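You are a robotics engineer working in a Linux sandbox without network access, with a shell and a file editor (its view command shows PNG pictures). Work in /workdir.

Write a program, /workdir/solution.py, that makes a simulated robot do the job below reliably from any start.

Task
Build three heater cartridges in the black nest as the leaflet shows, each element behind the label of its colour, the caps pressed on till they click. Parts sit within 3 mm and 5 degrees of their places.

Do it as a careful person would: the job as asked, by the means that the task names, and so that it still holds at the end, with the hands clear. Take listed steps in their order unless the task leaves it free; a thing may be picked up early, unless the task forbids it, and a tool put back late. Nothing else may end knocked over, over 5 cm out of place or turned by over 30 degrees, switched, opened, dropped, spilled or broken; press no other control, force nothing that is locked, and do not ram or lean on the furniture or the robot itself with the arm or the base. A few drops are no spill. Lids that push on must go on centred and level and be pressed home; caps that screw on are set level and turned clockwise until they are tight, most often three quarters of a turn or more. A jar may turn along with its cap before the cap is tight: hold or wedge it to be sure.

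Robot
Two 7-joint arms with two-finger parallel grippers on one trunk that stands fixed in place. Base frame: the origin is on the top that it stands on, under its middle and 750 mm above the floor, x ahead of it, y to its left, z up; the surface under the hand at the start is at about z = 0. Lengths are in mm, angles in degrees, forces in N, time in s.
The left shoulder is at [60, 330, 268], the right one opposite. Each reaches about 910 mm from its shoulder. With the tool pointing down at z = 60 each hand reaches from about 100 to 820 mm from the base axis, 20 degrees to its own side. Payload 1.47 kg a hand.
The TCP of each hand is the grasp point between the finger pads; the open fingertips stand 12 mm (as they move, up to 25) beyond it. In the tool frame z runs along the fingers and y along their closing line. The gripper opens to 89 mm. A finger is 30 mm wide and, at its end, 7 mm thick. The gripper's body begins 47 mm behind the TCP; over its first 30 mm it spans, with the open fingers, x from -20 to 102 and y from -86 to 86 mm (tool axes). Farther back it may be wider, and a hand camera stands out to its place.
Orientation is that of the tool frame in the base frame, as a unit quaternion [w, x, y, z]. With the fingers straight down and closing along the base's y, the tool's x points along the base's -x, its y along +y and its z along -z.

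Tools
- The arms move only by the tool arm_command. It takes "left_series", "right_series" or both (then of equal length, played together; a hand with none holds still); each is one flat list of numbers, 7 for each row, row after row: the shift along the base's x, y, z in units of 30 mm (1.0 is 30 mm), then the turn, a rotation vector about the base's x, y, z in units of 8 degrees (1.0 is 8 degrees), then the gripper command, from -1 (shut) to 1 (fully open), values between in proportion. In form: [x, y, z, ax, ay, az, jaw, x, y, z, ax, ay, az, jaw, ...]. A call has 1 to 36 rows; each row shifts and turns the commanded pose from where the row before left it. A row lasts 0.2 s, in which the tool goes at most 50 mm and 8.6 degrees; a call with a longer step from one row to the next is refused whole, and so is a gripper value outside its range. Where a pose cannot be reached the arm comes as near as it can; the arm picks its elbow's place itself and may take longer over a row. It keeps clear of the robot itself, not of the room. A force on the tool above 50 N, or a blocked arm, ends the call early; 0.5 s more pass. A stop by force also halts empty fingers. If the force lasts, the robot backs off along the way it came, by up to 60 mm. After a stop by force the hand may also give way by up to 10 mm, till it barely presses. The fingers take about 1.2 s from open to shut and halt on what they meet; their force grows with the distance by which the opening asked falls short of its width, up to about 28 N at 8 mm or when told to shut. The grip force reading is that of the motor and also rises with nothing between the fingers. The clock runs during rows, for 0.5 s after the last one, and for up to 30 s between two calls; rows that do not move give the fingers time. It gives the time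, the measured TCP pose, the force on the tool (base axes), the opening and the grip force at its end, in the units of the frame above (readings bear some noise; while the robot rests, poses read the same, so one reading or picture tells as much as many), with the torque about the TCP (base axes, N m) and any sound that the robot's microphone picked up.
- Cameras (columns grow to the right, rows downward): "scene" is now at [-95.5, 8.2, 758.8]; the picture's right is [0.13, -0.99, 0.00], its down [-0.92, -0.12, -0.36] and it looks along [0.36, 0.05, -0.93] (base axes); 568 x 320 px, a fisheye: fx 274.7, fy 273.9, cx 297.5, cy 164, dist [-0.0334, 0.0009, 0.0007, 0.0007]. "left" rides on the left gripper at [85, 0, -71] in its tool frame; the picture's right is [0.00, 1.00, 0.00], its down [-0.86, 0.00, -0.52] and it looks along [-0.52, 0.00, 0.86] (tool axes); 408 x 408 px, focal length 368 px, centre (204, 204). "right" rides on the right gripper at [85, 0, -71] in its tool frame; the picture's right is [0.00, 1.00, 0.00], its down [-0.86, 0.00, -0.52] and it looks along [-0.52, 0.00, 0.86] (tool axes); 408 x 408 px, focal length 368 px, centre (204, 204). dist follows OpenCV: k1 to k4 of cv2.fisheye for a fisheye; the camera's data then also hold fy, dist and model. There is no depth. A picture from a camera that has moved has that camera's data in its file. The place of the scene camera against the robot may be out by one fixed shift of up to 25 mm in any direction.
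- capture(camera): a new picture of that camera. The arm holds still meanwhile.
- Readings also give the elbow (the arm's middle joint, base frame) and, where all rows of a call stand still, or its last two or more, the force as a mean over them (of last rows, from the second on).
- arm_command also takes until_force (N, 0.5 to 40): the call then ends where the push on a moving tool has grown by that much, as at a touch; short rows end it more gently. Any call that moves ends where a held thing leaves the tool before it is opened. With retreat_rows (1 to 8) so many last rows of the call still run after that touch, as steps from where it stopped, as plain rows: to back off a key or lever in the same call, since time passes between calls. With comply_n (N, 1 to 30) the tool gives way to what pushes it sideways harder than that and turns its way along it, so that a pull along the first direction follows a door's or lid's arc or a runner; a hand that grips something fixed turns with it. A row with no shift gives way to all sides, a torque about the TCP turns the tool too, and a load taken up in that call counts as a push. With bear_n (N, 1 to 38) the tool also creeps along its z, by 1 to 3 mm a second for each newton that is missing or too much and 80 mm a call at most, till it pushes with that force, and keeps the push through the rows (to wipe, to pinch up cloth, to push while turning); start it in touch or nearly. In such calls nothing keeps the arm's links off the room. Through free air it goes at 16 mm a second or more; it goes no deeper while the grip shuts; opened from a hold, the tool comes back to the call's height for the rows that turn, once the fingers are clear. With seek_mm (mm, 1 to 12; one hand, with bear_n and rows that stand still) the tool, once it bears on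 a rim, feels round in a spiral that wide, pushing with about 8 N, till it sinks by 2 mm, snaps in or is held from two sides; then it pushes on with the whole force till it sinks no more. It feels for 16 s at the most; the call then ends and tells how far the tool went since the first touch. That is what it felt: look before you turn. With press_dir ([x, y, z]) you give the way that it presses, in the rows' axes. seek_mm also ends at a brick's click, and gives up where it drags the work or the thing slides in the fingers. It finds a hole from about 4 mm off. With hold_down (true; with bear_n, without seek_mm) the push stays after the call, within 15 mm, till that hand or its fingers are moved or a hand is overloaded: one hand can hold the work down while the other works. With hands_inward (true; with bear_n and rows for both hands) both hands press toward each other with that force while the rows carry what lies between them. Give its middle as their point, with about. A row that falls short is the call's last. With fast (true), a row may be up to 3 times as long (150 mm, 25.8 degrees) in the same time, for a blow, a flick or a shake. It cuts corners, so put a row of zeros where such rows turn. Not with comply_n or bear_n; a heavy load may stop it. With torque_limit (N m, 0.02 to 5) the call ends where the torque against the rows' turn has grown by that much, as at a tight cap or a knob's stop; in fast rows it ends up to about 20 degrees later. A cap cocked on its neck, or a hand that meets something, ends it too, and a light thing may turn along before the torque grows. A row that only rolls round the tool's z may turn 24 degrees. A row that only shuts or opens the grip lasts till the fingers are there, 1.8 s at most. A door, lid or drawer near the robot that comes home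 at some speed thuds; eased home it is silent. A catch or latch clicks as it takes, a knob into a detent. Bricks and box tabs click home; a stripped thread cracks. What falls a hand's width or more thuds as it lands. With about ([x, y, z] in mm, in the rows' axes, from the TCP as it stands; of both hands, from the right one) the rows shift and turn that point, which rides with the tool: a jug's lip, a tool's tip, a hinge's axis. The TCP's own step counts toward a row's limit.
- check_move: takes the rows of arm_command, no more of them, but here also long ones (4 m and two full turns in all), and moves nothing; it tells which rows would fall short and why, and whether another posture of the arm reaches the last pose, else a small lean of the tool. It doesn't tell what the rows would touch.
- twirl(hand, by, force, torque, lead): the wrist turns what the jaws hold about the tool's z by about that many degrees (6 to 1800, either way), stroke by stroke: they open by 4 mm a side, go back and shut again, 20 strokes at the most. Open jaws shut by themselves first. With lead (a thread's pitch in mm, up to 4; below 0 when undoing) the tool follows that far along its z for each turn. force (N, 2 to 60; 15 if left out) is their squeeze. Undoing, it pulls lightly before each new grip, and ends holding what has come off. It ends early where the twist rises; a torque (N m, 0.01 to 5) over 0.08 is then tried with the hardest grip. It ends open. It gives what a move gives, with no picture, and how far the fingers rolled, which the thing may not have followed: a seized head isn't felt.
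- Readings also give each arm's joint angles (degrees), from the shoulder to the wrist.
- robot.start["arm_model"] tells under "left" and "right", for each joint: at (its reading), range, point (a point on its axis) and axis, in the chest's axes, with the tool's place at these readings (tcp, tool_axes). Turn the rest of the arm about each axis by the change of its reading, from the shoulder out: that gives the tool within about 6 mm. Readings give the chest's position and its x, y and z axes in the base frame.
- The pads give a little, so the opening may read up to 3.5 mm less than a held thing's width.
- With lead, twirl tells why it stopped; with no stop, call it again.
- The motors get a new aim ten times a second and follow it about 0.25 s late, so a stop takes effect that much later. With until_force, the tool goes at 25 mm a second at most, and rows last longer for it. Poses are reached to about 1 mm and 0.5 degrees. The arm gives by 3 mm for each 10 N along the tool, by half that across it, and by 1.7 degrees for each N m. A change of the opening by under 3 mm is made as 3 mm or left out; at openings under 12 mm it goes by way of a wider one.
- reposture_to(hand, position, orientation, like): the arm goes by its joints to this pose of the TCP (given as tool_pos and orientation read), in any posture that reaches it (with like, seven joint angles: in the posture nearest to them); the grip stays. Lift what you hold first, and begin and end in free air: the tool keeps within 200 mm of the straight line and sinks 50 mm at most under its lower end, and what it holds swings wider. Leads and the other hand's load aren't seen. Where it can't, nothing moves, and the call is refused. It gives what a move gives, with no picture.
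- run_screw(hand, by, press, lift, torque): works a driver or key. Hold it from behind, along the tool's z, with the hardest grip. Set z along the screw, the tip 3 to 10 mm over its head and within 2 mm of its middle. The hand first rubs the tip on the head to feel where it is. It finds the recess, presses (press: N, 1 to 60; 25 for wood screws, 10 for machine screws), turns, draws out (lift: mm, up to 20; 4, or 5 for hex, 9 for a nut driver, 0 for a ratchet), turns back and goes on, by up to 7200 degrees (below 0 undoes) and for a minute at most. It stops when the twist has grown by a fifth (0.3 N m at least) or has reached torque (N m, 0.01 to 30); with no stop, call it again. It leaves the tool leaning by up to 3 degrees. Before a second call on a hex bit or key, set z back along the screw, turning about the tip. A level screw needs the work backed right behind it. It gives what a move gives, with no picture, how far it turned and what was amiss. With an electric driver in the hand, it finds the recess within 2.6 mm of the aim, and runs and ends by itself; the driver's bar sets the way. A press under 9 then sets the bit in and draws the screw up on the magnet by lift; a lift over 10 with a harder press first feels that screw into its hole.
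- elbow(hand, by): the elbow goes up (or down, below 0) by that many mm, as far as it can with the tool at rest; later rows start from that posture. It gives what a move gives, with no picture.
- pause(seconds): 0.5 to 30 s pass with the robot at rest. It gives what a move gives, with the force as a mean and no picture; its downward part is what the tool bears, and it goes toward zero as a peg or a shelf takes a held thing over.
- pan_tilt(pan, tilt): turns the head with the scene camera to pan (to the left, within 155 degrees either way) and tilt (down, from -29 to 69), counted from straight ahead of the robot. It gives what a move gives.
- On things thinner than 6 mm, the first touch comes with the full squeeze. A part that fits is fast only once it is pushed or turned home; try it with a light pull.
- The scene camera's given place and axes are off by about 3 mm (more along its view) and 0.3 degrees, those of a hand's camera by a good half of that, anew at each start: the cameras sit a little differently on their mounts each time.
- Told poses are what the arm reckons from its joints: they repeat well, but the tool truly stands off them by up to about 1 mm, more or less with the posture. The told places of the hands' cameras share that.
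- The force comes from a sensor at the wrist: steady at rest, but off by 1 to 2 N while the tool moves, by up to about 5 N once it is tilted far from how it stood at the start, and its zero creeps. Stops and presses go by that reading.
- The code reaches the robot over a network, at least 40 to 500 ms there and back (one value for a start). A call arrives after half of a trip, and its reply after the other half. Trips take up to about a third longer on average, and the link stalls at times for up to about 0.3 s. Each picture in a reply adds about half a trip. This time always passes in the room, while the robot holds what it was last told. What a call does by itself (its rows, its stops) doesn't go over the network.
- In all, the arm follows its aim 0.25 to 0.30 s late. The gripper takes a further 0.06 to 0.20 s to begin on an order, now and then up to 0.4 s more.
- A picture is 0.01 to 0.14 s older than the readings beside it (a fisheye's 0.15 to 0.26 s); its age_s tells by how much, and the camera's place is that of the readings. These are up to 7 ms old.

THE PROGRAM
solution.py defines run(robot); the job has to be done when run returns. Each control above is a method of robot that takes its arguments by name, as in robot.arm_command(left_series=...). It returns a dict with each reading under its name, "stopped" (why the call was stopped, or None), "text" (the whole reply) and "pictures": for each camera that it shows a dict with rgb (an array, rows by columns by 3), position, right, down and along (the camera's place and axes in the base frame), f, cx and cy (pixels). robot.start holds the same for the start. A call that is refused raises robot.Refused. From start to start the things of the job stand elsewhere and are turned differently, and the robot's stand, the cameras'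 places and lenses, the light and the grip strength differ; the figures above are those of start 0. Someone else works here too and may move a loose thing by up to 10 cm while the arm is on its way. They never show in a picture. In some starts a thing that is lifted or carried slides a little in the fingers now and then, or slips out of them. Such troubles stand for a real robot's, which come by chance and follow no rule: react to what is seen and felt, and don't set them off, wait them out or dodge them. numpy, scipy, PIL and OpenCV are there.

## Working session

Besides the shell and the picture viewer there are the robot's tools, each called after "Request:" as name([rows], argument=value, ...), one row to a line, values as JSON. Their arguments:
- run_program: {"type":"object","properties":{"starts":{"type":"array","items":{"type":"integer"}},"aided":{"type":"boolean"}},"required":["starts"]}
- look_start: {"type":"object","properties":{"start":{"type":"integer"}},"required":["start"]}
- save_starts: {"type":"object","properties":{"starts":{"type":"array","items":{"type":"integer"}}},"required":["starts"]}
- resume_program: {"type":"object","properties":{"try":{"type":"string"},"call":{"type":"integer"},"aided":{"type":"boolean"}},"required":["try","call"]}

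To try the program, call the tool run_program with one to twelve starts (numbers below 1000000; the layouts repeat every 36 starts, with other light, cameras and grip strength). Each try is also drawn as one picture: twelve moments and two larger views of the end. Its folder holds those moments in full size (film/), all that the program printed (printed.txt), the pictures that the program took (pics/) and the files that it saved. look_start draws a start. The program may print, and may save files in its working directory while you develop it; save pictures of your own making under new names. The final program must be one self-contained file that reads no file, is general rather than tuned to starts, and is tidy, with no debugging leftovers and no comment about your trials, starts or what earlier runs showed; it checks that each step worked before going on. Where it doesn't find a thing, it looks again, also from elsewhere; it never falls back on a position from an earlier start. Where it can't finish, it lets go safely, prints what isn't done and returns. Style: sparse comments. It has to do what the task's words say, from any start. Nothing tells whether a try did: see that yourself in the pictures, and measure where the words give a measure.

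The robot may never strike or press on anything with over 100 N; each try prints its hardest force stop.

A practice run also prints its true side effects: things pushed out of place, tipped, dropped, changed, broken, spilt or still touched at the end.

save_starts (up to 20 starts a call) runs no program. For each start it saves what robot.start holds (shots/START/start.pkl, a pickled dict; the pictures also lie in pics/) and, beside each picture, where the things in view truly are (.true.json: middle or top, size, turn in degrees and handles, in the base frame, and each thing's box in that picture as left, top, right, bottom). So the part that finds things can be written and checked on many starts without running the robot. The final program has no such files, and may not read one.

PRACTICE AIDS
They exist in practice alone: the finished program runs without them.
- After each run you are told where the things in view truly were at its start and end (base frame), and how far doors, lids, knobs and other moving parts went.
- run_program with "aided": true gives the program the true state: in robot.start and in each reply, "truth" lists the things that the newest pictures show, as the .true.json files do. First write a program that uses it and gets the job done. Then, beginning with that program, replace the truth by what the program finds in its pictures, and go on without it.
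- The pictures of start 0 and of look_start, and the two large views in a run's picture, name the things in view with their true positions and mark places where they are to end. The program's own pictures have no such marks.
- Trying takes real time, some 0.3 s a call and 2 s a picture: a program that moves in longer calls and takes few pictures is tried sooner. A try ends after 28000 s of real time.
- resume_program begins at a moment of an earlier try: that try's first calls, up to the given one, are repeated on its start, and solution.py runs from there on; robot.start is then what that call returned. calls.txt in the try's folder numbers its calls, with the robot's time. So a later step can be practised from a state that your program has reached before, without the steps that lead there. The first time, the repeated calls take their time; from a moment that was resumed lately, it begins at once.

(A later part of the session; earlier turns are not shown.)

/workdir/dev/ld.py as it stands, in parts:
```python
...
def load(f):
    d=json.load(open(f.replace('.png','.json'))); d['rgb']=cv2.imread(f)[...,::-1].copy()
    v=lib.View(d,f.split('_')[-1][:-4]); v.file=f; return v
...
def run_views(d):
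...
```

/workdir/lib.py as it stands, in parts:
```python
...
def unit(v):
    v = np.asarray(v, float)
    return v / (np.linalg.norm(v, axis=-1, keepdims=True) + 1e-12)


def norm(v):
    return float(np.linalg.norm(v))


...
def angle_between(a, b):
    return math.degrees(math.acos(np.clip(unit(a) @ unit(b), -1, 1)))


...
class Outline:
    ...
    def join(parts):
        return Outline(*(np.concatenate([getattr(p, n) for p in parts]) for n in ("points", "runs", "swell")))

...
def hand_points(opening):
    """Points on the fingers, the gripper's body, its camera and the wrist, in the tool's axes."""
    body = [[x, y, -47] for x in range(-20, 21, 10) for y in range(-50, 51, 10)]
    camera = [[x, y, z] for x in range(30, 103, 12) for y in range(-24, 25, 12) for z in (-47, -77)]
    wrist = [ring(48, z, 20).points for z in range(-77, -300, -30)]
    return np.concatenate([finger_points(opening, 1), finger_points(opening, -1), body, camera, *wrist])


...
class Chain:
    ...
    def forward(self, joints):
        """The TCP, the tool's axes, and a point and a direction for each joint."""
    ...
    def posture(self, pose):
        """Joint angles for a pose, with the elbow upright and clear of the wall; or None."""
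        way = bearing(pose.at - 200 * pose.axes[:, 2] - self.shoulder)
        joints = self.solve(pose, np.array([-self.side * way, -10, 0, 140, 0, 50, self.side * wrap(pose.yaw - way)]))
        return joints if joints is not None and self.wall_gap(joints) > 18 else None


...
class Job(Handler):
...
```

```bash
cd /workdir && grep -v "^mouth" runs/016_start7/log.txt | grep -A12 "^pick wick lying" | cut -c1-200; cat > dev/t_sink.py <<'E'
from ld import *
import pickle
from scipy.spatial.transform import Rotation as Ro, Slerp
class R: pass
r=R(); r.start=pickle.load(open('/workdir/shots/0/start.pkl','rb'))
j=lib.Job(r); L,Rt=j.arms
def way(n,a,q0,q1):
    q0,q1=np.array(q0,float),np.array(q1,float)
    F=[a.chain.forward(q) for q in np.linspace(q0,q1,40)]
    P=np.array([f[0] for f in F]); A=np.array([f[1] for f in F])
    d=lib.unit(P[-1]-P[0]); s=np.clip((P-P[0])@d,0,np.linalg.norm(P[-1]-P[0]))
    S=Slerp([0,1],Ro.from_matrix(A[[0,-1]]))(np.linspace(0,1,40))
    dev=max(np.degrees((S.inv()*Ro.from_matrix(x)).magnitude()).min() for x in A)
    g=A[:,2,:]; 
    gs=lib.unit(np.linspace(g[0],g[-1],40)); gd=max(min(lib.angle_between(x,y) for y in gs) for x in g)
    g0=max(min(lib.angle_between(x,g[0]),lib.angle_between(x,g[-1])) for x in g)
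    H=np.array([(f[0]+lib.hand_points(30)@f[1].T)[:,2].min() for f in F])
    print(n,'sink',round(min(P[0,2],P[-1,2])-P[:,2].min()),'stray', round(np.linalg.norm(P-P[0]-s[:,None]*d,axis=1).max()),'dev',round(dev),'gdev',round(gd),'g0',round(g0),'lowest',H[[0,-1]].round(),H.min().round())
P=lib.Pose
q0=[6,-21,-1,162,56,32,78]
for q in ([8.01,5.95,-0.01,174.48,-0.,-57.41,0.01],[-9.36,-16.35,-0.97,162.52,84.1,52.74,-138.59],[-13.32,10.16,-0.3,131.25,47.72,80.38,-146.65]): way('REF',L,q0,q)
q0=L.chain.posture(P(np.array([216.5,46.9,151.7]),-133.86,30)); way('ok',L,q0,[-14,-13,-1,163,85,57,-145.])
way('REF',Rt,[14,-22,0,144,0,59,-44.],[16,14.75,0,175.24,0,-69.75,0])
way('ok',Rt,[14,-22,0,144,0,59,-44.],[33,-4,1,154,-90,55,145.])
q0=L.chain.posture(P(np.array([314.8,348.1,130.5]),75.85,33))
way('REF',L,q0,[-44.48,1.27,-0.35,146.94,39.76,88.08,-158.05]);way('ok',L,q0,[33,5,0,142,-43,87,156])
q0=Rt.chain.posture(P(np.array([190,-205,130.5]),109.55,33)); print(q0)
for q in ([98.74,-34.87,0.96,177.25,-69.06,63.28,136.93],[-26.16,-14.97,-0.96,162.56,84.62,53.15,-140.51]): way('REF',Rt,q0,q)
E
cd dev && python3 t_sink.py; cd ..; grep -h -B1 -A1 "^aside" runs/016_start0/log.txt | head -40 | cut -c1-150
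```

```text
pick wick lying [ 208.04 -257.35   12.4 ] right 109.55 33 cost 25.51 back 45
swing [ 67. -31.   0. 167. -23.  71. -30.] [-2. -0.  2.  0.  1. -0. -1.]
right at [ 194.9 -219.4  110. ] err [0.3  0.08 0.26] F [0.0, 1.6, 0.7] w 36.4 0.0 t 361.1 gap 123 
PIC 60 right
confirm wick [ 208.04 -257.35   12.4 ] [ 208.55 -256.81   12.4 ] lying 0.86
right at [ 180.2 -176.2  109.6] err [ 0.02  0.29 -0.14] F [0.0, 1.3, 0.8] w 42.3 0.0 t 363.6 gap 173 
right at [ 197.1 -224.9   30. ] err [-0.24  0.18 -0.39] F [-0.2, 1.6, 0.8] w 42.3 0.0 t 368.0 gap 205 
right at [ 197.1 -224.7   30.3] err [-0.24  0.38 -0.09] F [0.0, 1.8, 1.8] w 19.2 5.5 t 369.5 gap 205 
PIC 61 right
held [-18.88   0.    33.11] [ 0.84  0.   -0.54] seen [ 0.03 -2.06  0.  ] 0.42
right at [ 196.4 -225.3  130. ] err [-0.94 -0.22 -0.39] F [-0.2, 1.6, 0.6] w 19.2 5.1 t 371.5 gap 101 
aside Pose(at=array([ 199.35, -101.22,   33.83]), yaw=11.0, lean=-57.10631139671561) upright [216.57 -97.87  20.  ]
refused Pose(at=array([ 199.35, -101.22,  133.83]), yaw=11.0, lean=-57.10631139671561) [ 98.74 -34.87   0.96 177.25 -69.06  63.28 136.93] it found no way there; nothing moved
REF sink 37 stray 89 dev 8 gdev 26 g0 49 lowest [ 97. 114.] 56.0
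REF sink 4 stray 9 dev 90 gdev 45 g0 59 lowest [ 97. 114.] 85.0
REF sink 1 stray 16 dev 106 gdev 43 g0 58 lowest [ 97. 114.] 90.0
ok sink 24 stray 62 dev 42 gdev 25 g0 49 lowest [123. 104.] 71.0
REF sink 29 stray 49 dev 6 gdev 11 g0 31 lowest [170. 103.] 67.0
ok sink 0 stray 55 dev 33 gdev 36 g0 44 lowest [170. 104.] 104.0
REF sink 3 stray 9 dev 18 gdev 50 g0 64 lowest [102. 115.] 91.0
ok sink 23 stray 59 dev 34 gdev 39 g0 58 lowest [102. 115.] 72.0
None
left at [216.5  46.9 151.7] err [0.06 0.01 0.32] F [0.9, 0.8, 0.0] w 31.9 19.6 t 68.2 gap 633 
aside Pose(at=array([403.41, 250.4 ,  29.  ]), yaw=-61.0, lean=-60.01594443035688) lying [415.77 228.11  16.  ]
swing [ -14.  -13.   -1.  163.   85.   57. -145.] [ 1.  0. -1. -0. -0. -0.  0.]
--
right at [ 395.7 -245.   151.2] err [ 0.12 -0.25 -0.18] F [0.4, -0.3, -0.6] w 31.3 21.7 t 97.8 gap 281 
aside Pose(at=array([ 438.67, -221.35,   28.72]), yaw=16.0, lean=-59.77140030658089) lying [ 463.83 -214.13   16.  ]
swing [ 14. -22.  -0. 144.   0.  59. -44.] [-0.  0.  0. -0.  0.  0. -0.]
--
refused Pose(at=array([ 438.67, -221.35,  128.72]), yaw=16.0, lean=-59.77140030658089) [ 16.    14.75  -0.   175.24  -0.01 -69.75  -0.  ] it found no 
aside Pose(at=array([ 455.11, -255.7 ,   28.72]), yaw=-37.0, lean=-59.77140030658089) lying [ 476.01 -271.45   16.  ]
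swing [ 33.  -4.   1. 154. -90.  55. 145.] [-2.  0.  2.  0. -0. -0.  0.]
--
right at [ 466.  -260.8  129.9] err [-0.65  0.32 -0.17] F [-0.7, 0.1, -0.1] w 30.7 21.4 t 131.3 gap 256 
aside Pose(at=array([ 437.28, -286.53,   30.31]), yaw=-37.0, lean=32.97200315881028) lying [ 426.5  -278.41   16.  ]
swing [ -4.  12.  -0. 120.  18.  78.  25.] [ 2. -0. -2.  0.  0.  0.  0.]
--
right at [361.5  81.7 173.6] err [-0.2   0.16 -0.06] F [0.2, 0.0, -0.5] w 8.1 27.8 t 159.7 gap 454 
aside Pose(at=array([ 452.69, -175.27,   24.7 ]), yaw=-74.0, lean=-59.74451436702523) lying [ 463.83 -214.13   12.  ]
swing [ 46.  22.   0. 118. -49.  84. 147.] [ 1.  0. -0.  0.  0.  0. -0.]
--
right at [  52.6 -185.9  149.5] err [-0.31 -0.01 -0.2 ] F [0.7, -0.3, -0.2] w 20.0 5.4 t 189.3 gap 176 
aside Pose(at=array([ 344.59, -532.73,   25.25]), yaw=13.0, lean=-59.8841560263657) lying [ 373.88 -525.97   12.4 ]
swing [ -63.  -12.   -1.  163.   85.   58. -146.] [ 2. -0. -2. -0. -0. -1.  0.]
--
right at [ 211.6 -293.8  129.7] err [-0.57  0.26  0.12] F [1.0, -0.6, -0.2] w 38.9 27.5 t 220.1 gap 237 
aside Pose(at=array([ 464.92, -492.62,   21.93]), yaw=-159.0, lean=-59.844759008821825) lying [ 443.79 -500.73   19.4 ]
swing [ -7.  44.   0.  82. -26. 109. 156.] [ 1.  0. -2.  0.  1. -1. -1.]
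--
right at [ 194.5 -129.7  130.3] err [-0.14 -0.77 -0.1 ] F [-0.2, 0.4, -0.3] w 22.9 12.4 t 263.9 gap 267 
aside Pose(at=array([213.76,  81.71,  15.19]), yaw=207.0, lean=-59.97342347736247) lying [189.89  69.54  12.4 ]
swing [  55.   45.   -0.   80.   25.  109. -156.] [-3.  0.  4.  0. -2. -1.  2.]
--
left at [403.9 238.9 130.4] err [-1.17  1.14  0.33] F [0.9, -1.0, -0.2] w 31.3 21.1 t 369.3 gap 913 
aside Pose(at=array([461.88, 273.63,  40.09]), yaw=-8.0, lean=-56.97416880655747) upright [476.01 271.65  26.  ]
refused Pose(at=array([461.88, 273.63, 140.09]), yaw=-8.0, lean=-56.97416880655747) [  8.01   5.95  -0.01 174.48  -0.   -57.41   0.01] it found no way
aside Pose(at=array([408.85, 240.59,  40.09]), yaw=-61.0, lean=-56.97416880655747) upright [415.77 228.11  26.  ]
refused Pose(at=array([408.85, 240.59, 140.09]), yaw=-61.0, lean=-56.97416880655747) [  -9.36  -16.35   -0.97  162.52   84.1    52.74 -138.59] it foun
aside Pose(at=array([456.91, 226.81,  40.09]), yaw=-61.0, lean=-56.97416880655747) upright [463.83 214.33  26.  ]
refused Pose(at=array([456.91, 226.81, 140.09]), yaw=-61.0, lean=-56.97416880655747) [  -4.71   -7.18   -0.85  153.66   88.24   50.22 -138.82] it foun
aside Pose(at=array([417.91, 290.  ,  40.09]), yaw=-53.0, lean=-56.97416880655747) upright [426.5  278.61  26.  ]
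numpy/linalg/_linalg.py:2431: RuntimeWarning: invalid value encountered in det
  r = _umath_linalg.det(a, signature=signature)
Traceback (most recent call last):
  File "/workdir/dev/t_sink.py", line 28, in <module>
    for q in ([98.74,-34.87,0.96,177.25,-69.06,63.28,136.93],[-26.16,-14.97,-0.96,162.56,84.62,53.15,-140.51]): way('REF',Rt,q0,q)
                                                                                                                ~~~^^^^^^^^^^^^^^^
  File "/workdir/dev/t_sink.py", line 12, in way
    S=Slerp([0,1],Ro.from_matrix(A[[0,-1]]))(np.linspace(0,1,40))
                  ~~~~~~~~~~~~~~^^^^^^^^^^^
  File "scipy/spatial/transform/_rotation.pyx", line 1159, in scipy.spatial.transform._rotation.Rotation.from_matrix
numpy.linalg.LinAlgError: SVD did not converge
```

```bash
cd /workdir && for s in 2 12 14 16 29 31 32 33; do echo "== $s"; f=runs/016_start$s/log.txt; grep -E "^PRESS" $f | cut -c1-70 | tr '\n' ';'; echo; echo "mingap $(grep -o 'gap -\?[0-9]*' $f | awk '{print $2}' | sort -n | head -1)  seeks $(grep -c ^SEEK $f) dropped $(grep -c ^DROPPED $f) picks $(grep -c ^pick $f) aside $(grep -c ^aside $f) refused $(grep -c ^refused $f) looked $(grep -c ^looked $f)"; grep -i "leant\|above 50\|too high" $f | cut -c1-250; done; cat runs/016_start{2,12,14,16,29,31,32,33}/log.txt | grep "^in hand" | tr -d '[]' | awk '{printf "%s/%s/%.2f ", $3,$4,$6/$7}'
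```

```text
== 2
PRESS 25.0 66.82 [-5.7, -8.6, 24.5] True;PRESS 25.0 66.22 [-6.1, -8.7, 24.7] True;PRESS 25.0 65.62 [-5.1, 6.1, 25.1] True;
mingap -5  seeks 3 dropped 5 picks 22 aside 2 refused 0 looked 5
== 12
PRESS 25.0 67.52 [-6.1, -9.2, 24.7] False;PRESS 38.0 66.3 [-9.6, -13.1, 37.2] True;PRESS 25.0 67.72 [-5.6, -9.8, 24.6] False;PRESS 38.0 66.0 [-7.3, -12.9, 36.8] True;PRESS 25.0 66.12 [-6.8, 5.1, 27.1] True;
mingap 24  seeks 4 dropped 0 picks 19 aside 4 refused 0 looked 0
== 14
PRESS 25.0 65.1 [-5.5, -4.0, 19.9] True;PRESS 25.0 65.91 [-5.7, -9.5, 25.3] True;PRESS 25.0 66.81 [-6.0, -8.5, 25.5] False;PRESS 38.0 64.92 [-6.5, -11.4, 33.9] True;
mingap -7  seeks 5 dropped 2 picks 24 aside 6 refused 0 looked 2
== 16
PRESS 25.0 66.31 [-6.7, -10.1, 28.1] True;PRESS 25.0 66.31 [-5.0, -9.5, 24.6] True;PRESS 25.0 66.21 [-6.6, 3.7, 24.9] True;
mingap 22  seeks 7 dropped 0 picks 21 aside 10 refused 3 looked 0
== 29
PRESS 25.0 66.62 [-6.6, -7.2, 25.4] True;PRESS 25.0 66.51 [-5.9, -6.8, 25.5] True;PRESS 25.0 66.71 [-4.0, -7.9, 24.4] True;
mingap -46  seeks 8 dropped 0 picks 20 aside 5 refused 0 looked 0
== 31
PRESS 25.0 66.01 [-6.4, 7.2, 25.3] True;PRESS 25.0 67.11 [-4.2, -8.1, 24.3] False;PRESS 38.0 66.1 [-5.5, -14.2, 39.6] True;PRESS 25.0 65.82 [-6.1, 7.4, 24.9] True;
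mingap 17  seeks 7 dropped 0 picks 20 aside 5 refused 0 looked 0
== 32
PRESS 25.0 65.87 [-8.1, -5.2, 26.1] True;PRESS 25.0 66.72 [-5.1, -7.0, 25.2] False;PRESS 38.0 64.84 [-8.6, -9.3, 35.3] True;PRESS 25.0 66.12 [-6.3, 5.2, 23.8] True;
mingap 24  seeks 6 dropped 0 picks 18 aside 3 refused 0 looked 0
== 33
PRESS 25.0 66.91 [-3.9, -7.7, 25.1] False;PRESS 38.0 65.5 [-6.1, -11.0, 35.4] True;PRESS 25.0 67.12 [-5.1, -9.6, 25.7] False;PRESS 38.0 64.77 [-5.9, -11.9, 36.1] True;PRESS 25.0 66.12 [-3.1, -9.2, 24.6] True;
mingap -2  seeks 9 dropped 0 picks 20 aside 3 refused 0 looked 2
0.05/-0.03/0.90 -0.02/0.01/0.96 -0.01/-0.04/0.97 1.26/-0.1/1.17 0.1/-0.15/1.14 0.11/-0.11/1.30 0.44/1.25/1.00 0.06/-2.04/0.94 -0.35/-0.17/0.98 0.01/0.13/0.85 0.08/0.24/1.12 -0.05/0.17/1.02 -0.21/0.1/1.12 0.06/0.07/1.10 -0.21/0.03/1.10 0./0.01/0.96 0.01/0.03/1.03 0.02/-0.01/0.90 -0.21/0.11/1.19 0.57/0.15/1.19 1.36/0.05/0.86 -0.64/-0.03/1.05 0.11/0.01/0.93 -0.25/0.03/0.92 0.03/0.01/0.95 0.06/1.76/0.90 -0.01/-0.01/1.00 -0.16/-0.01/1.12 0.1/0.08/1.05 -0.03/0.03/1.07 0.04/-0./0.92 -0.04/0.02/1.11 -0.03/0.01/0.91 1.16/0.32/0.86 -0.37/0.09/1.20 0.95/0.16/1.02 -2.41/0.05/0.77 -0.07/-0.02/0.88 0.12/-0.12/1.00 -0.11/0.01/0.89 -0.07/1.55/0.86 -0.09/-1.09/0.82 0.04/0.06/1.12 -0.29/0.03/1.05 -0.33/0.06/1.06 -0.07/0.04/0.97 0.02/-0./1.00 0.03/-0./0.99 -0.05/-0.02/0.95 0.17/0.01/0.95 0.46/-0.03/1.00 -0.21/0.13/0.89 0.1/-0.1/1.02 0.01/-0.08/0.98 -0.25/0.1/0.77 0.04/0.07/0.98 2.32/-0.01/0.89 0./0.01/1.09 0.08/-1.01/0.97 -0.2/0.03/1.19 0.16/0.11/1.05 -0.26/0.05/0.89 0.03/-0.04/1.00 -0.01/0.02/1.07 -0.08/0.05/0.97 0.23/0.07/1.04 -0.11/0.07/1.04 0.07/0.1/0.93 0.22/-0.03/0.84 -1.88/0.05/1.10 0.32/1.37/0.85 0.13/0./0.84 -0.06/-1.15/0.98 0.09/0.05/1.02 0.02/0.31/0.86 -0.01/0.05/1.09 0.04/0.05/1.07 -0.4/0.09/1.04 0.08/0.01/1.00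 0.02/0.02/1.03 -0.05/0.04/1.00 0.88/0.23/1.08 1.29/0.27/0.90 0.01/0.05/1.21 0.33/-0./0.98 0.07/-0.07/0.98 0.38/1.43/1.20 -0./1.69/0.97 0.09/1.68/0.87 -0.08/-0.03/0.93 -0.25/-0./1.04 -0.26/0.02/1.18 0.41/-0.04/0.98 0.14/0.05/1.14 0.04/0.04/1.01 0.1/0.05/1.04 1.26/0.29/1.25 0.99/0.13/1.09 1.22/0.56/0.88 -0.04/0.03/0.87 0.01/0.2/0.88 0.08/-1.21/0.74 -0.03/0.01/0.92 0.03/-0.04/0.97 0.13/0.24/0.94 0.08/0.05/1.18 0.28/0.03/0.97 0.31/0.02/1.03 0.1/-0.05/1.05 -0.02/-0.01/1.01 0.04/-0.03/0.99 -0.01/0.2/1.13 1.09/0.11/0.93 0.17/0.14/1.39 0.25/-0.05/0.94 0.04/-0.09/0.84 0.14/-0.72/0.93 -0.02/-0.03/0.95 -0.03/-0.03/0.90 0.03/-0.38/0.75 -0.24/0.03/1.07 0.03/0.07/1.05 0.12/0.02/1.19 
```

```bash
cd /workdir && cat runs/016_start{2,12,14,16,29,31,32,33}/log.txt | grep "^SEEK" | awk '{print $2}' | sort | uniq -c;  cat runs/016_start{2,12,14,16,29,31,32,33}/log.txt | grep "^mouth" | awk '{print $2,$3,($4>0?"+":"-"),int($5*5)/5}' | sort | uniq -c; grep -h "stopped in row" runs/016_start14/log.txt | grep -v "as much as was asked" | cut -c1-300
```

```text
     10 barrel
      7 seal
     32 wick
      1 barrel lying + 0
      1 barrel lying + 0.2
      1 barrel lying - 0
      2 barrel lying - 0.2
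      5 barrel upright + 0
      9 barrel upright + 0.2
      1 barrel upright + 0.6
      2 barrel upright + 0.8
     13 cap lying + 0.2
     13 cap lying + 0.4
     21 cap upright + 0
      3 cap upright + 0.2
      3 cap upright + 0.4
left at [296.9 -40.5  60.4] err [ -0.2   1.6 -16.2] F [0.0, -0.4, 0.5] w 32.0 27.2 t 195.8 gap 574 the left tool went since the first touch: [-0.6, 1.9, 0.2] | stops so far: 1, the hardest at 50 N | stopped in row 6 (left hand): it sank and bears again, or is held from two sides; the commanded pose 
left at [183.  78. 112.] err [-0.15  0.3  32.99] F [-0.1, 0.0, 0.1] w 17.6 0.2 t 321.1 gap 690 stops so far: 1, the hardest at 50 N | stopped in row 3 (left hand): the held thing left the tool; the commanded pose is now the measured one
left at [296.7  80.9  83.1] err [ -0.7  -2.  -42.9] F [0.1, 0.1, 0.9] w 19.5 6.1 t 359.8 gap 679 the left tool went since the first touch: [-1.5, -1.1, -41.8] | stops so far: 1, the hardest at 50 N | stopped in row 6 (left hand): it sank and bears again, or is held from two sides; the commanded pose
right at [298.7 -42.7 109.1] err [  0.6  -0.8 -16.6] F [-0.2, 0.2, 0.3] w 20.8 8.4 t 454.2 gap 219 the right tool went since the first touch: [-0.1, -1.9, -15.6] | stops so far: 1, the hardest at 50 N | stopped in row 6 (right hand): it sank and bears again, or is held from two sides; the commanded 
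right at [298.5 -42.5 101.7] err [ 0.9 -0.3 -6.4] F [0.0, -0.2, 0.0] w 20.8 7.9 t 460.8 gap 223 the right tool went since the first touch: [0.6, -1.1, -6.3] | stops so far: 1, the hardest at 50 N | stopped in row 6 (right hand): it sank and bears again, or is held from two sides; the commanded pose 
right at [ 116.4 -175.8  129.7] err [0.16 0.72 0.41] F [0.5, -0.1, -0.1] w 19.2 0.1 t 549.6 gap 66 heard: thud | stops so far: 1, the hardest at 50 N | stopped in row 6 (right hand): the held thing left the tool; the commanded pose is now the measured one
right at [296.7 -42.4 110.9] err [ -1.2  -2.2 -14.1] F [0.0, 0.1, -0.2] w 19.2 0.1 t 649.3 gap 217 stops so far: 1, the hardest at 50 N | stopped in row 2 (right hand): the held thing left the tool; the commanded pose is now the measured one
right at [297.   81.4  99.1] err [ -1.6  -2.  -25.9] F [-0.1, 0.6, 0.1] w 18.9 0.0 t 754.1 gap 309 stops so far: 1, the hardest at 50 N | stopped in row 2 (right hand): the held thing left the tool; the commanded pose is now the measured one
```

```bash
cd /workdir && f=runs/016_start14/log.txt; grep -v "^mouth" $f | grep -B22 -A3 -m1 "hardest at 50" | cut -c1-230; echo ....; grep -v "^mouth" $f | grep -B14 -A8 "^DROPPED" | sed 's/| stops so far: 1, the hardest at 50 N//; s/stops so far: 1, the hardest at 50 N//' | cut -c1-250
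```

```text
PIC 14 right
calibrated right [-1.13 -1.62  2.62 -0.17 -0.04 -0.07] Nest(centre=array([297.08,  19.37,  24.  ]), yaw=np.float64(-0.05197908943027174), colours=('blue', 'yellow', 'red')) 0.94 4
swing [ -8. -37.   0. 133.   0.  84. -90.] [ 2.  0. -1. -0. -1.  0.  1.]
right at [ 347.2 -370.6  329.8] err [-0.08 -0.24 -0.2 ] F [-0.1, 0.2, 0.0] w 89.0 0.1 t 48.2 gap 183 
swing [ 52. -16.   0. 130.   0.  66. 120.] [-3.  0.  2. -0.  1.  0. -1.]
left at [299.9  24.1 249.5] err [-0.94 -0.31 -0.5 ] F [0.2, 0.3, 0.0] w 89.0 0.0 t 50.9 gap 628 
PIC 15 left
swing [ 52.  -8.  -0. 142.  -0.  46. 120.] [-4.  0.  4. -0.  1.  0. -1.]
left at [300.7  24.8 135. ] err [-0.14  0.39  0.  ] F [-0.1, 0.2, 0.1] w 89.0 0.0 t 52.5 gap 628 
PIC 16 left
swing [ 52.  -8.   0. 142.  -0.  46.   0.] [ 2. -0. -2. -0. -0. -0.  1.]
left at [300.7  24.4 135.1] err [-0.14 -0.01  0.1 ] F [0.1, 0.2, 0.2] w 89.0 0.1 t 56.1 gap 629 
PIC 17 left
swing [  52.   -8.    0.  142.   -0.   46. -120.] [ 2. -0. -2.  0. -0. -0.  0.]
left at [300.9  24.5 134.8] err [ 0.06  0.09 -0.2 ] F [0.1, 0.0, -0.2] w 89.0 0.2 t 59.7 gap 630 
PIC 18 left
calibrated left [-0.8   3.28 -2.01  0.12  0.05  0.01] Nest(centre=array([297.15,  20.02,  24.  ]), yaw=np.float64(0.09653738584461118), colours=('blue', 'yellow', 'red')) 0.91 4
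parts [('barrel', [94.0, 224.0], 0.7), ('barrel', [586.0, 247.0], 0.58), ('cap', [170.0, -246.0], 0.74), ('wick', [191.0, -412.0], 0.73), ('cap', [315.0, -328.0], 0.78), ('seal', [418.0, -309.0], 0.77), ('barrel', [234.0, -66.0], 
pick barrel upright [585.95 246.63   0.  ] left 65.99 0 cost 41.62 back 20
swing [ 11. -26.   0. 117.   0.  89.  77.] [ 0. -0. -0. -0. -0.  0. -0.]
left at [393.8 264.7 379.9] err [ 0.07  0.2  -0.1 ] F [0.2, 0.1, -0.1] w 89.0 0.1 t 71.1 gap 825 
swing [ 11.  18.   0. 112.   0.  50.  77.] [-1. -3.  0. -1.  0.  4. -1.]
left at [573.6 229.8 149.4] err [-4.22  1.44 24.4 ] F [-2.2, 0.4, 1.7] w 89.0 0.1 t 73.0 gap 790 stops so far: 1, the hardest at 50 N | stopped (left hand): the force on the tool passed its limit at 50 N (the readings are from aft
pick barrel upright [585.95 246.63   0.  ] left 95.99 0 cost 38.93 back 20
swing [ 11.  19.   0. 110.   0.  51. 107.] [ 1. -0. -1.  0.  0. -0. -0.]
left at [587.7 226.7 124.7] err [-0.34 -0.04 -0.3 ] F [0.1, 0.0, 0.0] w 89.0 0.1 t 78.4 gap 786 stops so far: 1, the hardest at 50 N
....
left at [150.6  31.2 124.8] err [ 0.38  0.29 -0.2 ] F [0.2, 0.2, -0.1] w 42.9 0.1 t 306.5 gap 648 
left at [150.8  30.7  52.8] err [ 0.58 -0.21 -0.26] F [0.1, 0.1, -0.1] w 42.9 0.1 t 310.1 gap 647 
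left at [150.8  30.3  54.1] err [ 0.58 -0.61  1.04] F [2.1, 1.6, 5.6] w 19.8 5.7 t 312.5 gap 647 
PIC 49 left
held [-0.58  0.   54.02] [-0.  0. -1.] seen [-1.94  0.36  0.  ] 0.43
left at [149.7  31.5 152.6] err [-0.52  0.59 -0.46] F [0.2, -0.1, -0.1] w 19.5 4.6 t 314.8 gap 650 
swing [ 50. -23.  -0. 152.   0.  51.  49.] [-2.  0.  2. -0.  1.  0. -1.]
left at [268.5  82.4 153.8] err [ 0.74 -0.29 -0.21] F [-0.1, 0.1, -0.1] w 19.5 5.1 t 316.2 gap 684 
PIC 50 left
in hand [-2.41  0.05  0.  ] 0.33 0.43 w 19.5
aside Pose(at=array([183.15,  77.7 ,  54.01]), yaw=-64.0, lean=0.13323499266293434) upright [182.84  78.34  20.  ]
swing [ 64. -33.   0. 160.  -0.  54.   0.] [ 0. -0. -0.  0. -0. -0.  0.]
left at [182.5  77.8 153. ] err [-0.65  0.1  -1.01] F [-0.4, 0.4, -0.3] w 19.5 4.9 t 318.9 gap 691 
left at [183.  78. 112.] err [-0.15  0.3  32.99] F [-0.1, 0.0, 0.1] w 17.6 0.2 t 321.1 gap 690  | stopped in row 3 (left hand): the held thing left the tool; the commanded pose is now the measured one
DROPPED wick [182.55  78.68  77.99]
left at [183.  78. 112.] err [0. 0. 0.] F [-0.2, 0.0, 0.1] w 36.8 0.0 t 322.4 gap 690 
left at [183.   78.1 125.5] err [0.  0.1 0.5] F [-0.2, 0.2, -0.1] w 36.8 0.0 t 323.5 gap 691 
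swing [ 54. -32.   0. 146.  -0.  66.  54.] [-2. -0.  2.  0.  1. -0. -1.]
left at [242.8  79.2 229.6] err [ 0.25  0.52 -0.4 ] F [-0.1, -0.2, -0.1] w 36.8 0.1 t 325.6 gap 685 
PIC 51 left
looked at [182.55  78.68  77.99] [('wick', 'upright', [182.0, 79.0], 0.82)] MISSING []
pick wick upright [182.08  78.78   0.  ] left -64.1 0 cost 23.46 back 45
swing [ 64. -43.   0. 170.  -0.  53.   0.] [-1.  0.  1. -0.  1. -0. -0.]
--
TOUCH 62.31
right at [296.4  18.7 125.4] err [-1.  -0.9  0.4] F [-0.7, -0.1, -0.3] w 18.9 0.1 t 535.7 gap 253 
BUILT seal 1
pick seal upright [ 117.52 -174.48    0.  ] right 69.74 15 cost 53.09 back 20
swing [ 70. -44.   0. 170.   0.  70.   0.] [-2.  0.  2. -0.  1.  0. -1.]
right at [ 118.1 -173.5  122.1] err [ 0.15 -0.2   0.36] F [-0.3, 0.0, -0.3] w 18.9 0.0 t 537.7 gap 74 
PIC 72 right
confirm seal [ 117.52 -174.48    0.  ] [ 117.46 -173.22    0.  ] upright 0.96
right at [ 125.  -152.9  121.4] err [ 0.18  0.38 -0.34] F [-0.3, -0.3, 0.0] w 42.9 0.0 t 540.3 gap 102 
right at [ 115.8 -176.3   29.3] err [-0.44  0.22  0.01] F [0.1, -0.3, -0.1] w 42.2 0.0 t 544.9 gap 165 
right at [ 115.9 -176.3   29.4] err [-0.34  0.22  0.11] F [-0.1, -0.3, 0.1] w 23.0 14.2 t 547.0 gap 165 
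PIC 73 right
held [10.61  0.   27.48] [-0.26  0.   -0.97] seen [-0.35 -0.1   0.  ] 0.67
right at [ 116.4 -175.8  129.7] err [0.16 0.72 0.41] F [0.5, -0.1, -0.1] w 19.2 0.1 t 549.6 gap 66 heard: thud  | stopped in row 6 (right hand): the held thing left the tool; the commanded pose is now the measured one
DROPPED seal [ 117.45 -172.9   104.4 ]
right at [ 116.4 -176.1  129.6] err [ 0.  -0.3 -0.1] F [0.5, 0.0, 0.1] w 37.1 0.0 t 551.0 gap 66 
swing [ 42. -50.   0. 156.   0.  74.  42.] [-2. -0.  1.  0.  1.  0. -1.]
right at [ 237.2 -173.4  230.6] err [-0.25 -0.5   0.6 ] F [-0.3, 0.1, 0.1] w 37.1 0.0 t 552.8 gap 78 
PIC 74 right
looked at [ 117.45 -172.9   104.4 ] [('seal', 'upright', [129.0, -167.0], 0.73), ('cap', 'upright', [170.0, -247.0], 0.81), ('cap', 'upright', [253.0, -179.0], 0.85)] MISSING []
pick seal upright [ 129.47 -167.3     0.  ] right 66.91 12 cost 51.08 back 20
swing [ 67. -47.   0. 171.   0.  68.   0.] [ 1.  0. -0. -0. -1.  0.  0.]
right at [ 127.5 -172.1  122.8] err [-0.09 -0.39 -0.1 ] F [0.5, 0.3, 0.0] w 37.1 0.0 t 555.4 gap 61 
```

```bash
cd /workdir && for s in 29 33 14 2; do echo == $s; grep "^wall" runs/016_start$s/log.txt; grep -v "^mouth" runs/016_start$s/log.txt | grep -B3 -A1 -E "gap -[0-9]+" | cut -c1-170 | head -24; done
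```

```text
== 29
wall -585.0
left at [445.9 121.5 379.6] err [-0.5  0.  -0.4] F [0.0, 0.3, -0.1] w 88.7 0.1 t 1.9 gap 589 
right at [ 383.1 -258.7  380.1] err [-0.4  0.   0.1] F [0.1, 0.0, -0.3] w 88.7 0.0 t 3.6 gap -46 
swing [  14.  -37.    0.  133.   -0.   84. -135.] [ 2.  0. -1. -0. -1.  0.  1.]
== 33
wall -540.0
left at [405.8 221.8 379.7] err [-0.2  0.2 -0.3] F [0.0, 0.2, 0.1] w 88.8 0.1 t 1.4 gap 682 
right at [ 358.2 -157.1  379.9] err [-0.5  0.7 -0.1] F [0.1, -0.1, -0.2] w 88.8 0.0 t 2.8 gap -2 
swing [  14.  -37.    0.  133.    0.   84. -135.] [ 1. -0. -1.  0. -1. -0.  1.]
== 14
wall -640.0
left at [341.4 191.7 380.2] err [-0.2 -0.2  0.2] F [0.3, 0.0, -0.1] w 89.0 0.0 t 1.1 gap 672 
right at [ 425.7 -179.7  380.6] err [-0.5  0.3  0.6] F [-0.3, -0.2, -0.2] w 89.0 0.1 t 2.9 gap -7 
swing [  14.  -37.    0.  133.    0.   84. -135.] [ 2. -0. -1.  0. -1. -0.  1.]
== 2
wall -535.0
PIC 67 right
held [ 0.19  0.   26.74] [ 0.  0. -1.] seen [ 0.11 -0.74  0.  ] 0.6
right at [247.  -82.4 127.2] err [-0.09 -0.35  0.94] F [-0.2, -0.3, 0.5] w 22.9 14.6 t 465.9 gap 54 
right at [ 226.7 -138.8  126.2] err [-0.38 -0.18 -0.06] F [-0.2, 0.1, 0.6] w 22.9 14.7 t 467.3 gap -5 
right at [260.1 -43.8 126.7] err [-0.34  0.55  0.44] F [-0.2, -0.5, 0.4] w 31.1 0.0 t 469.1 gap 90 heard: thud
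```

```bash
cd /workdir && ls runs/016_start14 runs/016_start14/film; grep -v "^mouth" runs/016_start14/log.txt | grep -A12 -m1 "hardest at 50" | cut -c1-500; python3 - <<'E'
import json
for c in ['scene','left']:
    for t in json.load(open(f'/workdir/shots/14/pics/000_{c}.true.json'))['things']:
        if t['name'] not in ('cartridge barrel','wick tube','silicone seal','end cap'): print(c,t)
E
```

```text
runs/016_start14:
calls.txt
film
film.png
log.txt
pics
printed.txt
solution.py
views.pkl

runs/016_start14/film:
00_0s.png
01_23s.png
02_71s.png
03_96s.png
04_122s.png
05_155s.png
06_234s.png
07_291s.png
08_379s.png
09_471s.png
10_648s.png
11_758s.png
left at [573.6 229.8 149.4] err [-4.22  1.44 24.4 ] F [-2.2, 0.4, 1.7] w 89.0 0.1 t 73.0 gap 790 stops so far: 1, the hardest at 50 N | stopped (left hand): the force on the tool passed its limit at 50 N (the readings are from after the stop); the commanded pose is now the measured one
pick barrel upright [585.95 246.63   0.  ] left 95.99 0 cost 38.93 back 20
swing [ 11.  19.   0. 110.   0.  51. 107.] [ 1. -0. -1.  0.  0. -0. -0.]
left at [587.7 226.7 124.7] err [-0.34 -0.04 -0.3 ] F [0.1, 0.0, 0.0] w 89.0 0.1 t 78.4 gap 786 stops so far: 1, the hardest at 50 N
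PIC 19 left
confirm by edges barrel [585.95 246.63   0.  ] [585.13 246.46   0.  ] 0.77 5872 []
left at [585.4 246.1 124.8] err [ 0.27 -0.36 -0.2 ] F [0.2, -0.1, 0.0] w 49.9 0.2 t 80.5 gap 802 stops so far: 1, the hardest at 50 N
left at [585.  246.4  54.5] err [-0.13 -0.06 -0.19] F [0.4, -0.1, -0.2] w 49.9 0.0 t 84.0 gap 802 stops so far: 1, the hardest at 50 N
left at [585.1 246.5  54.6] err [-0.03  0.04 -0.09] F [0.3, 0.0, 0.1] w 31.4 26.9 t 86.1 gap 802 stops so far: 1, the hardest at 50 N
PIC 20 left
held [ 0.32  0.   54.75] [ 0.  0. -1.] seen [0.19 0.23 0.  ] 0.72
left at [584.8 246.9 154.9] err [-0.33  0.44  0.21] F [0.2, 0.1, 0.0] w 31.4 27.1 t 88.4 gap 804 stops so far: 1, the hardest at 50 N
swing [  9. -26.   0. 117.   0.  89. 105.] [ 1.  0. -1. -0. -1.  0.  0.]
scene {'name': 'red heater element', 'centre': [210.0, 248.0, 33.0], 'size': [24.0, 24.0, 66.0], 'yaw': -92.0, 'tilt': 0, 'foot_top_z': [0.0, 66.0], 'box': [201, 207, 213, 220]}
scene {'name': 'yellow heater element', 'centre': [270.0, 257.0, 33.0], 'size': [24.0, 24.0, 66.0], 'yaw': 177.0, 'tilt': 0, 'foot_top_z': [0.0, 66.0], 'box': [200, 188, 211, 203]}
scene {'name': 'blue heater element', 'centre': [171.0, 158.0, 33.0], 'size': [24.0, 24.0, 66.0], 'yaw': -83.0, 'tilt': 0, 'foot_top_z': [0.0, 66.0], 'box': [230, 220, 240, 233]}
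scene {'name': 'leaflet', 'centre': [614.0, -11.0, 133.0], 'size': [420.0, 193.0, 265.0], 'yaw': -92.0, 'tilt': 0, 'foot_top_z': [0.0, 265.0], 'box': [218, 45, 352, 133]}
left {'name': 'red heater element', 'centre': [210.0, 248.0, 33.0], 'size': [24.0, 24.0, 66.0], 'yaw': -92.0, 'tilt': 0, 'foot_top_z': [0.0, 66.0]}
left {'name': 'yellow heater element', 'centre': [270.0, 257.0, 33.0], 'size': [24.0, 24.0, 66.0], 'yaw': 177.0, 'tilt': 0, 'foot_top_z': [0.0, 66.0], 'box': [259, 0, 286, 9]}
left {'name': 'blue heater element', 'centre': [171.0, 158.0, 33.0], 'size': [24.0, 24.0, 66.0], 'yaw': -83.0, 'tilt': 0, 'foot_top_z': [0.0, 66.0]}
left {'name': 'leaflet', 'centre': [614.0, -11.0, 133.0], 'size': [420.0, 193.0, 265.0], 'yaw': -92.0, 'tilt': 0, 'foot_top_z': [0.0, 265.0], 'box': [0, 207, 212, 408]}
```

```bash
cd /workdir/dev && python3 - <<'E'
from ld import *
V=run_views('/workdir/runs/016_start14')
s=load('/workdir/shots/14/pics/000_scene.png')
a=cv2.resize(s.rgb[...,::-1].astype(np.uint8),None,fx=2,fy=2)
ims=[v.rgb[...,::-1].astype(np.uint8) for v in V if v.n in (2,3,19)]
b=np.hstack(ims); 
o=np.zeros((640+408,1224,3),np.uint8); o[:640,:1136]=a; o[640:]=b
cv2.imwrite('/workdir/v/a.png',o)
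E
```

```text
(no output)
```

View /workdir/v/a.png

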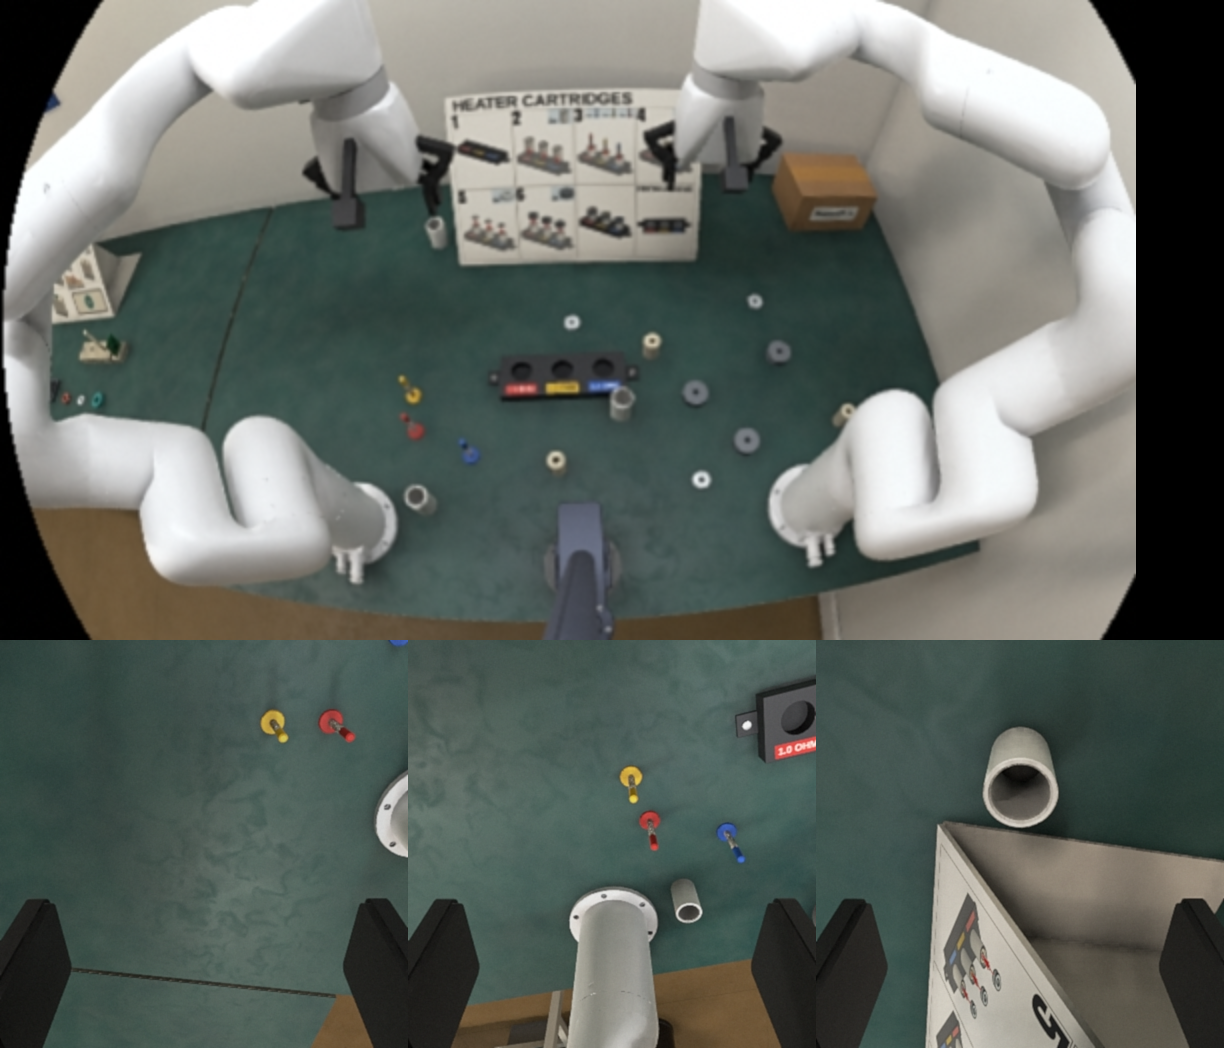

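```bash
cd /workdir && python3 - <<'E'
import json,numpy as np
P=('cartridge barrel','wick tube','silicone seal','end cap','red heater element','yellow heater element','blue heater element')
for s in range(36):
    T={}
    for c in ['scene','left','right']:
        for t in json.load(open(f'/workdir/shots/{s}/pics/000_{c}.true.json'))['things']: T[(t['name'],tuple(t['centre']))]=t
    o=[t for t in T.values() if t['name'] not in P and 'nest' not in t['name']]
    parts=np.array([t['centre'][:2] for t in T.values() if t['name'] in P])
    out=[]
    for t in o:
        a=np.radians(t['yaw']); R=np.array([[np.cos(a),np.sin(a)],[-np.sin(a),np.cos(a)]])
        q=(parts-t['centre'][:2])@R.T; d=np.linalg.norm(np.maximum(np.abs(q)-np.array(t['size'][:2])/2,0),axis=1)
        k=d.argmin()
        if d[k]<130 or t['name']=='leaflet': out.append(f"{t['name'][:8]} {[int(v) for v in t['centre'][:2]]} {[int(v) for v in t['size']]} y{int(t['yaw'])} d{int(d[k])}@{parts[k].astype(int).tolist()}")
    print(s,' | '.join(out))
E
```

```text
0 leaflet [618, -71] [420, 193, 265] y-87 d71@[445, 14]
1 leaflet [612, -128] [420, 193, 265] y-95 d88@[469, -413] | stock ca [647, -550] [170, 120, 100] y-87 d126@[469, -413]
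2 leaflet [579, 48] [420, 193, 265] y-87 d51@[429, 77]
3 leaflet [615, -78] [420, 193, 265] y-93 d69@[450, -59]
4 leaflet [599, -91] [420, 193, 265] y-91 d72@[430, -70]
5 
6 leaflet [619, -55] [420, 193, 265] y-94 d72@[449, -62]
7 leaflet [556, 43] [420, 193, 265] y-89 d53@[408, -62]
8 leaflet [626, 61] [420, 193, 265] y-90 d81@[448, -101]
9 leaflet [611, 238] [420, 193, 265] y-86 d64@[445, 304]
10 leaflet [598, 6] [420, 193, 265] y-86 d65@[434, 28]
11 leaflet [522, -110] [420, 193, 265] y-92 d57@[366, -173]
12 leaflet [621, 21] [420, 193, 265] y-88 d77@[444, 105]
13 leaflet [597, 42] [420, 193, 265] y-89 d83@[493, -252]
14 leaflet [614, -11] [420, 193, 265] y-92 d46@[585, 247]
15 leaflet [623, 132] [420, 193, 265] y-88 d76@[443, 335]
16 leaflet [624, 110] [420, 193, 265] y-88 d95@[431, 144]
17 leaflet [550, -100] [420, 193, 265] y-107 d81@[315, -280]
18 leaflet [604, -131] [420, 193, 265] y-85 d63@[449, -194]
19 leaflet [547, -101] [420, 193, 265] y-89 d57@[393, -91]
20 leaflet [587, 26] [420, 193, 265] y-85 d66@[435, -107]
21 leaflet [552, 80] [420, 193, 265] y-86 d49@[392, 273]
22 leaflet [602, -101] [420, 193, 265] y-87 d67@[445, 149]
23 leaflet [631, 67] [420, 193, 265] y-89 d114@[420, 79]
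24 leaflet [575, -25] [420, 193, 265] y-83 d68@[405, 5]
25 leaflet [565, -8] [420, 193, 265] y-91 d59@[406, -173]
26 leaflet [586, -60] [420, 193, 265] y-92 d87@[405, 37]
27 leaflet [580, 164] [420, 193, 265] y-85 d61@[421, 173]
28 leaflet [565, -7] [420, 193, 265] y-88 d87@[387, -195]
29 leaflet [594, 53] [420, 193, 265] y-87 d46@[447, 131]
30 leaflet [610, -35] [420, 193, 265] y-91 d71@[446, 168]
31 leaflet [579, 79] [420, 193, 265] y-89 d49@[432, 110]
32 leaflet [613, 75] [420, 193, 265] y-86 d44@[469, 109]
33 leaflet [621, 36] [420, 193, 265] y-89 d50@[471, 198]
34 leaflet [623, 101] [420, 193, 265] y-90 d54@[483, 343]
35 leaflet [580, 104] [420, 193, 265] y-103 d90@[463, 388]
```

```bash
cd /workdir && python3 - <<'E'
import json,numpy as np
P=('cartridge barrel','wick tube','silicone seal','end cap','red heater element','yellow heater element','blue heater element')
for s in range(36):
    T={}
    for c in ['scene','left','right']:
        for t in json.load(open(f'/workdir/shots/{s}/pics/000_{c}.true.json'))['things']: T[(t['name'],tuple(t['centre']))]=t
    o=[t for t in T.values() if t['name'] not in P and 'nest' not in t['name'] and t['name']!='leaflet']
    print(s,[(t['name'][:8],[int(v) for v in t['centre'][:2]],int(t['size'][2])) for t in o],end='; ')
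E
cd dev; python3 - <<'E'
from ld import *
s=load('/workdir/shots/5/pics/000_scene.png')
cv2.imwrite('/workdir/v/a.png',cv2.resize(s.rgb[...,::-1].astype(np.uint8),None,fx=1.6,fy=1.6))
E
```

```text
0 []; 1 [('stock ca', [647, -550], 100)]; 2 []; 3 []; 4 []; 5 [('stock ca', [647, -500], 100)]; 6 []; 7 []; 8 []; 9 []; 10 []; 11 []; 12 [('stock ca', [647, -400], 100)]; 13 []; 14 []; 15 []; 16 []; 17 []; 18 [('stock ca', [647, -600], 100)]; 19 []; 20 []; 21 []; 22 [('stock ca', [647, -600], 100)]; 23 []; 24 []; 25 []; 26 []; 27 [('stock ca', [647, -450], 100)]; 28 [('stock ca', [597, -500], 100)]; 29 [('stock ca', [647, -450], 100)]; 30 []; 31 []; 32 []; 33 []; 34 []; 35 []; 
```

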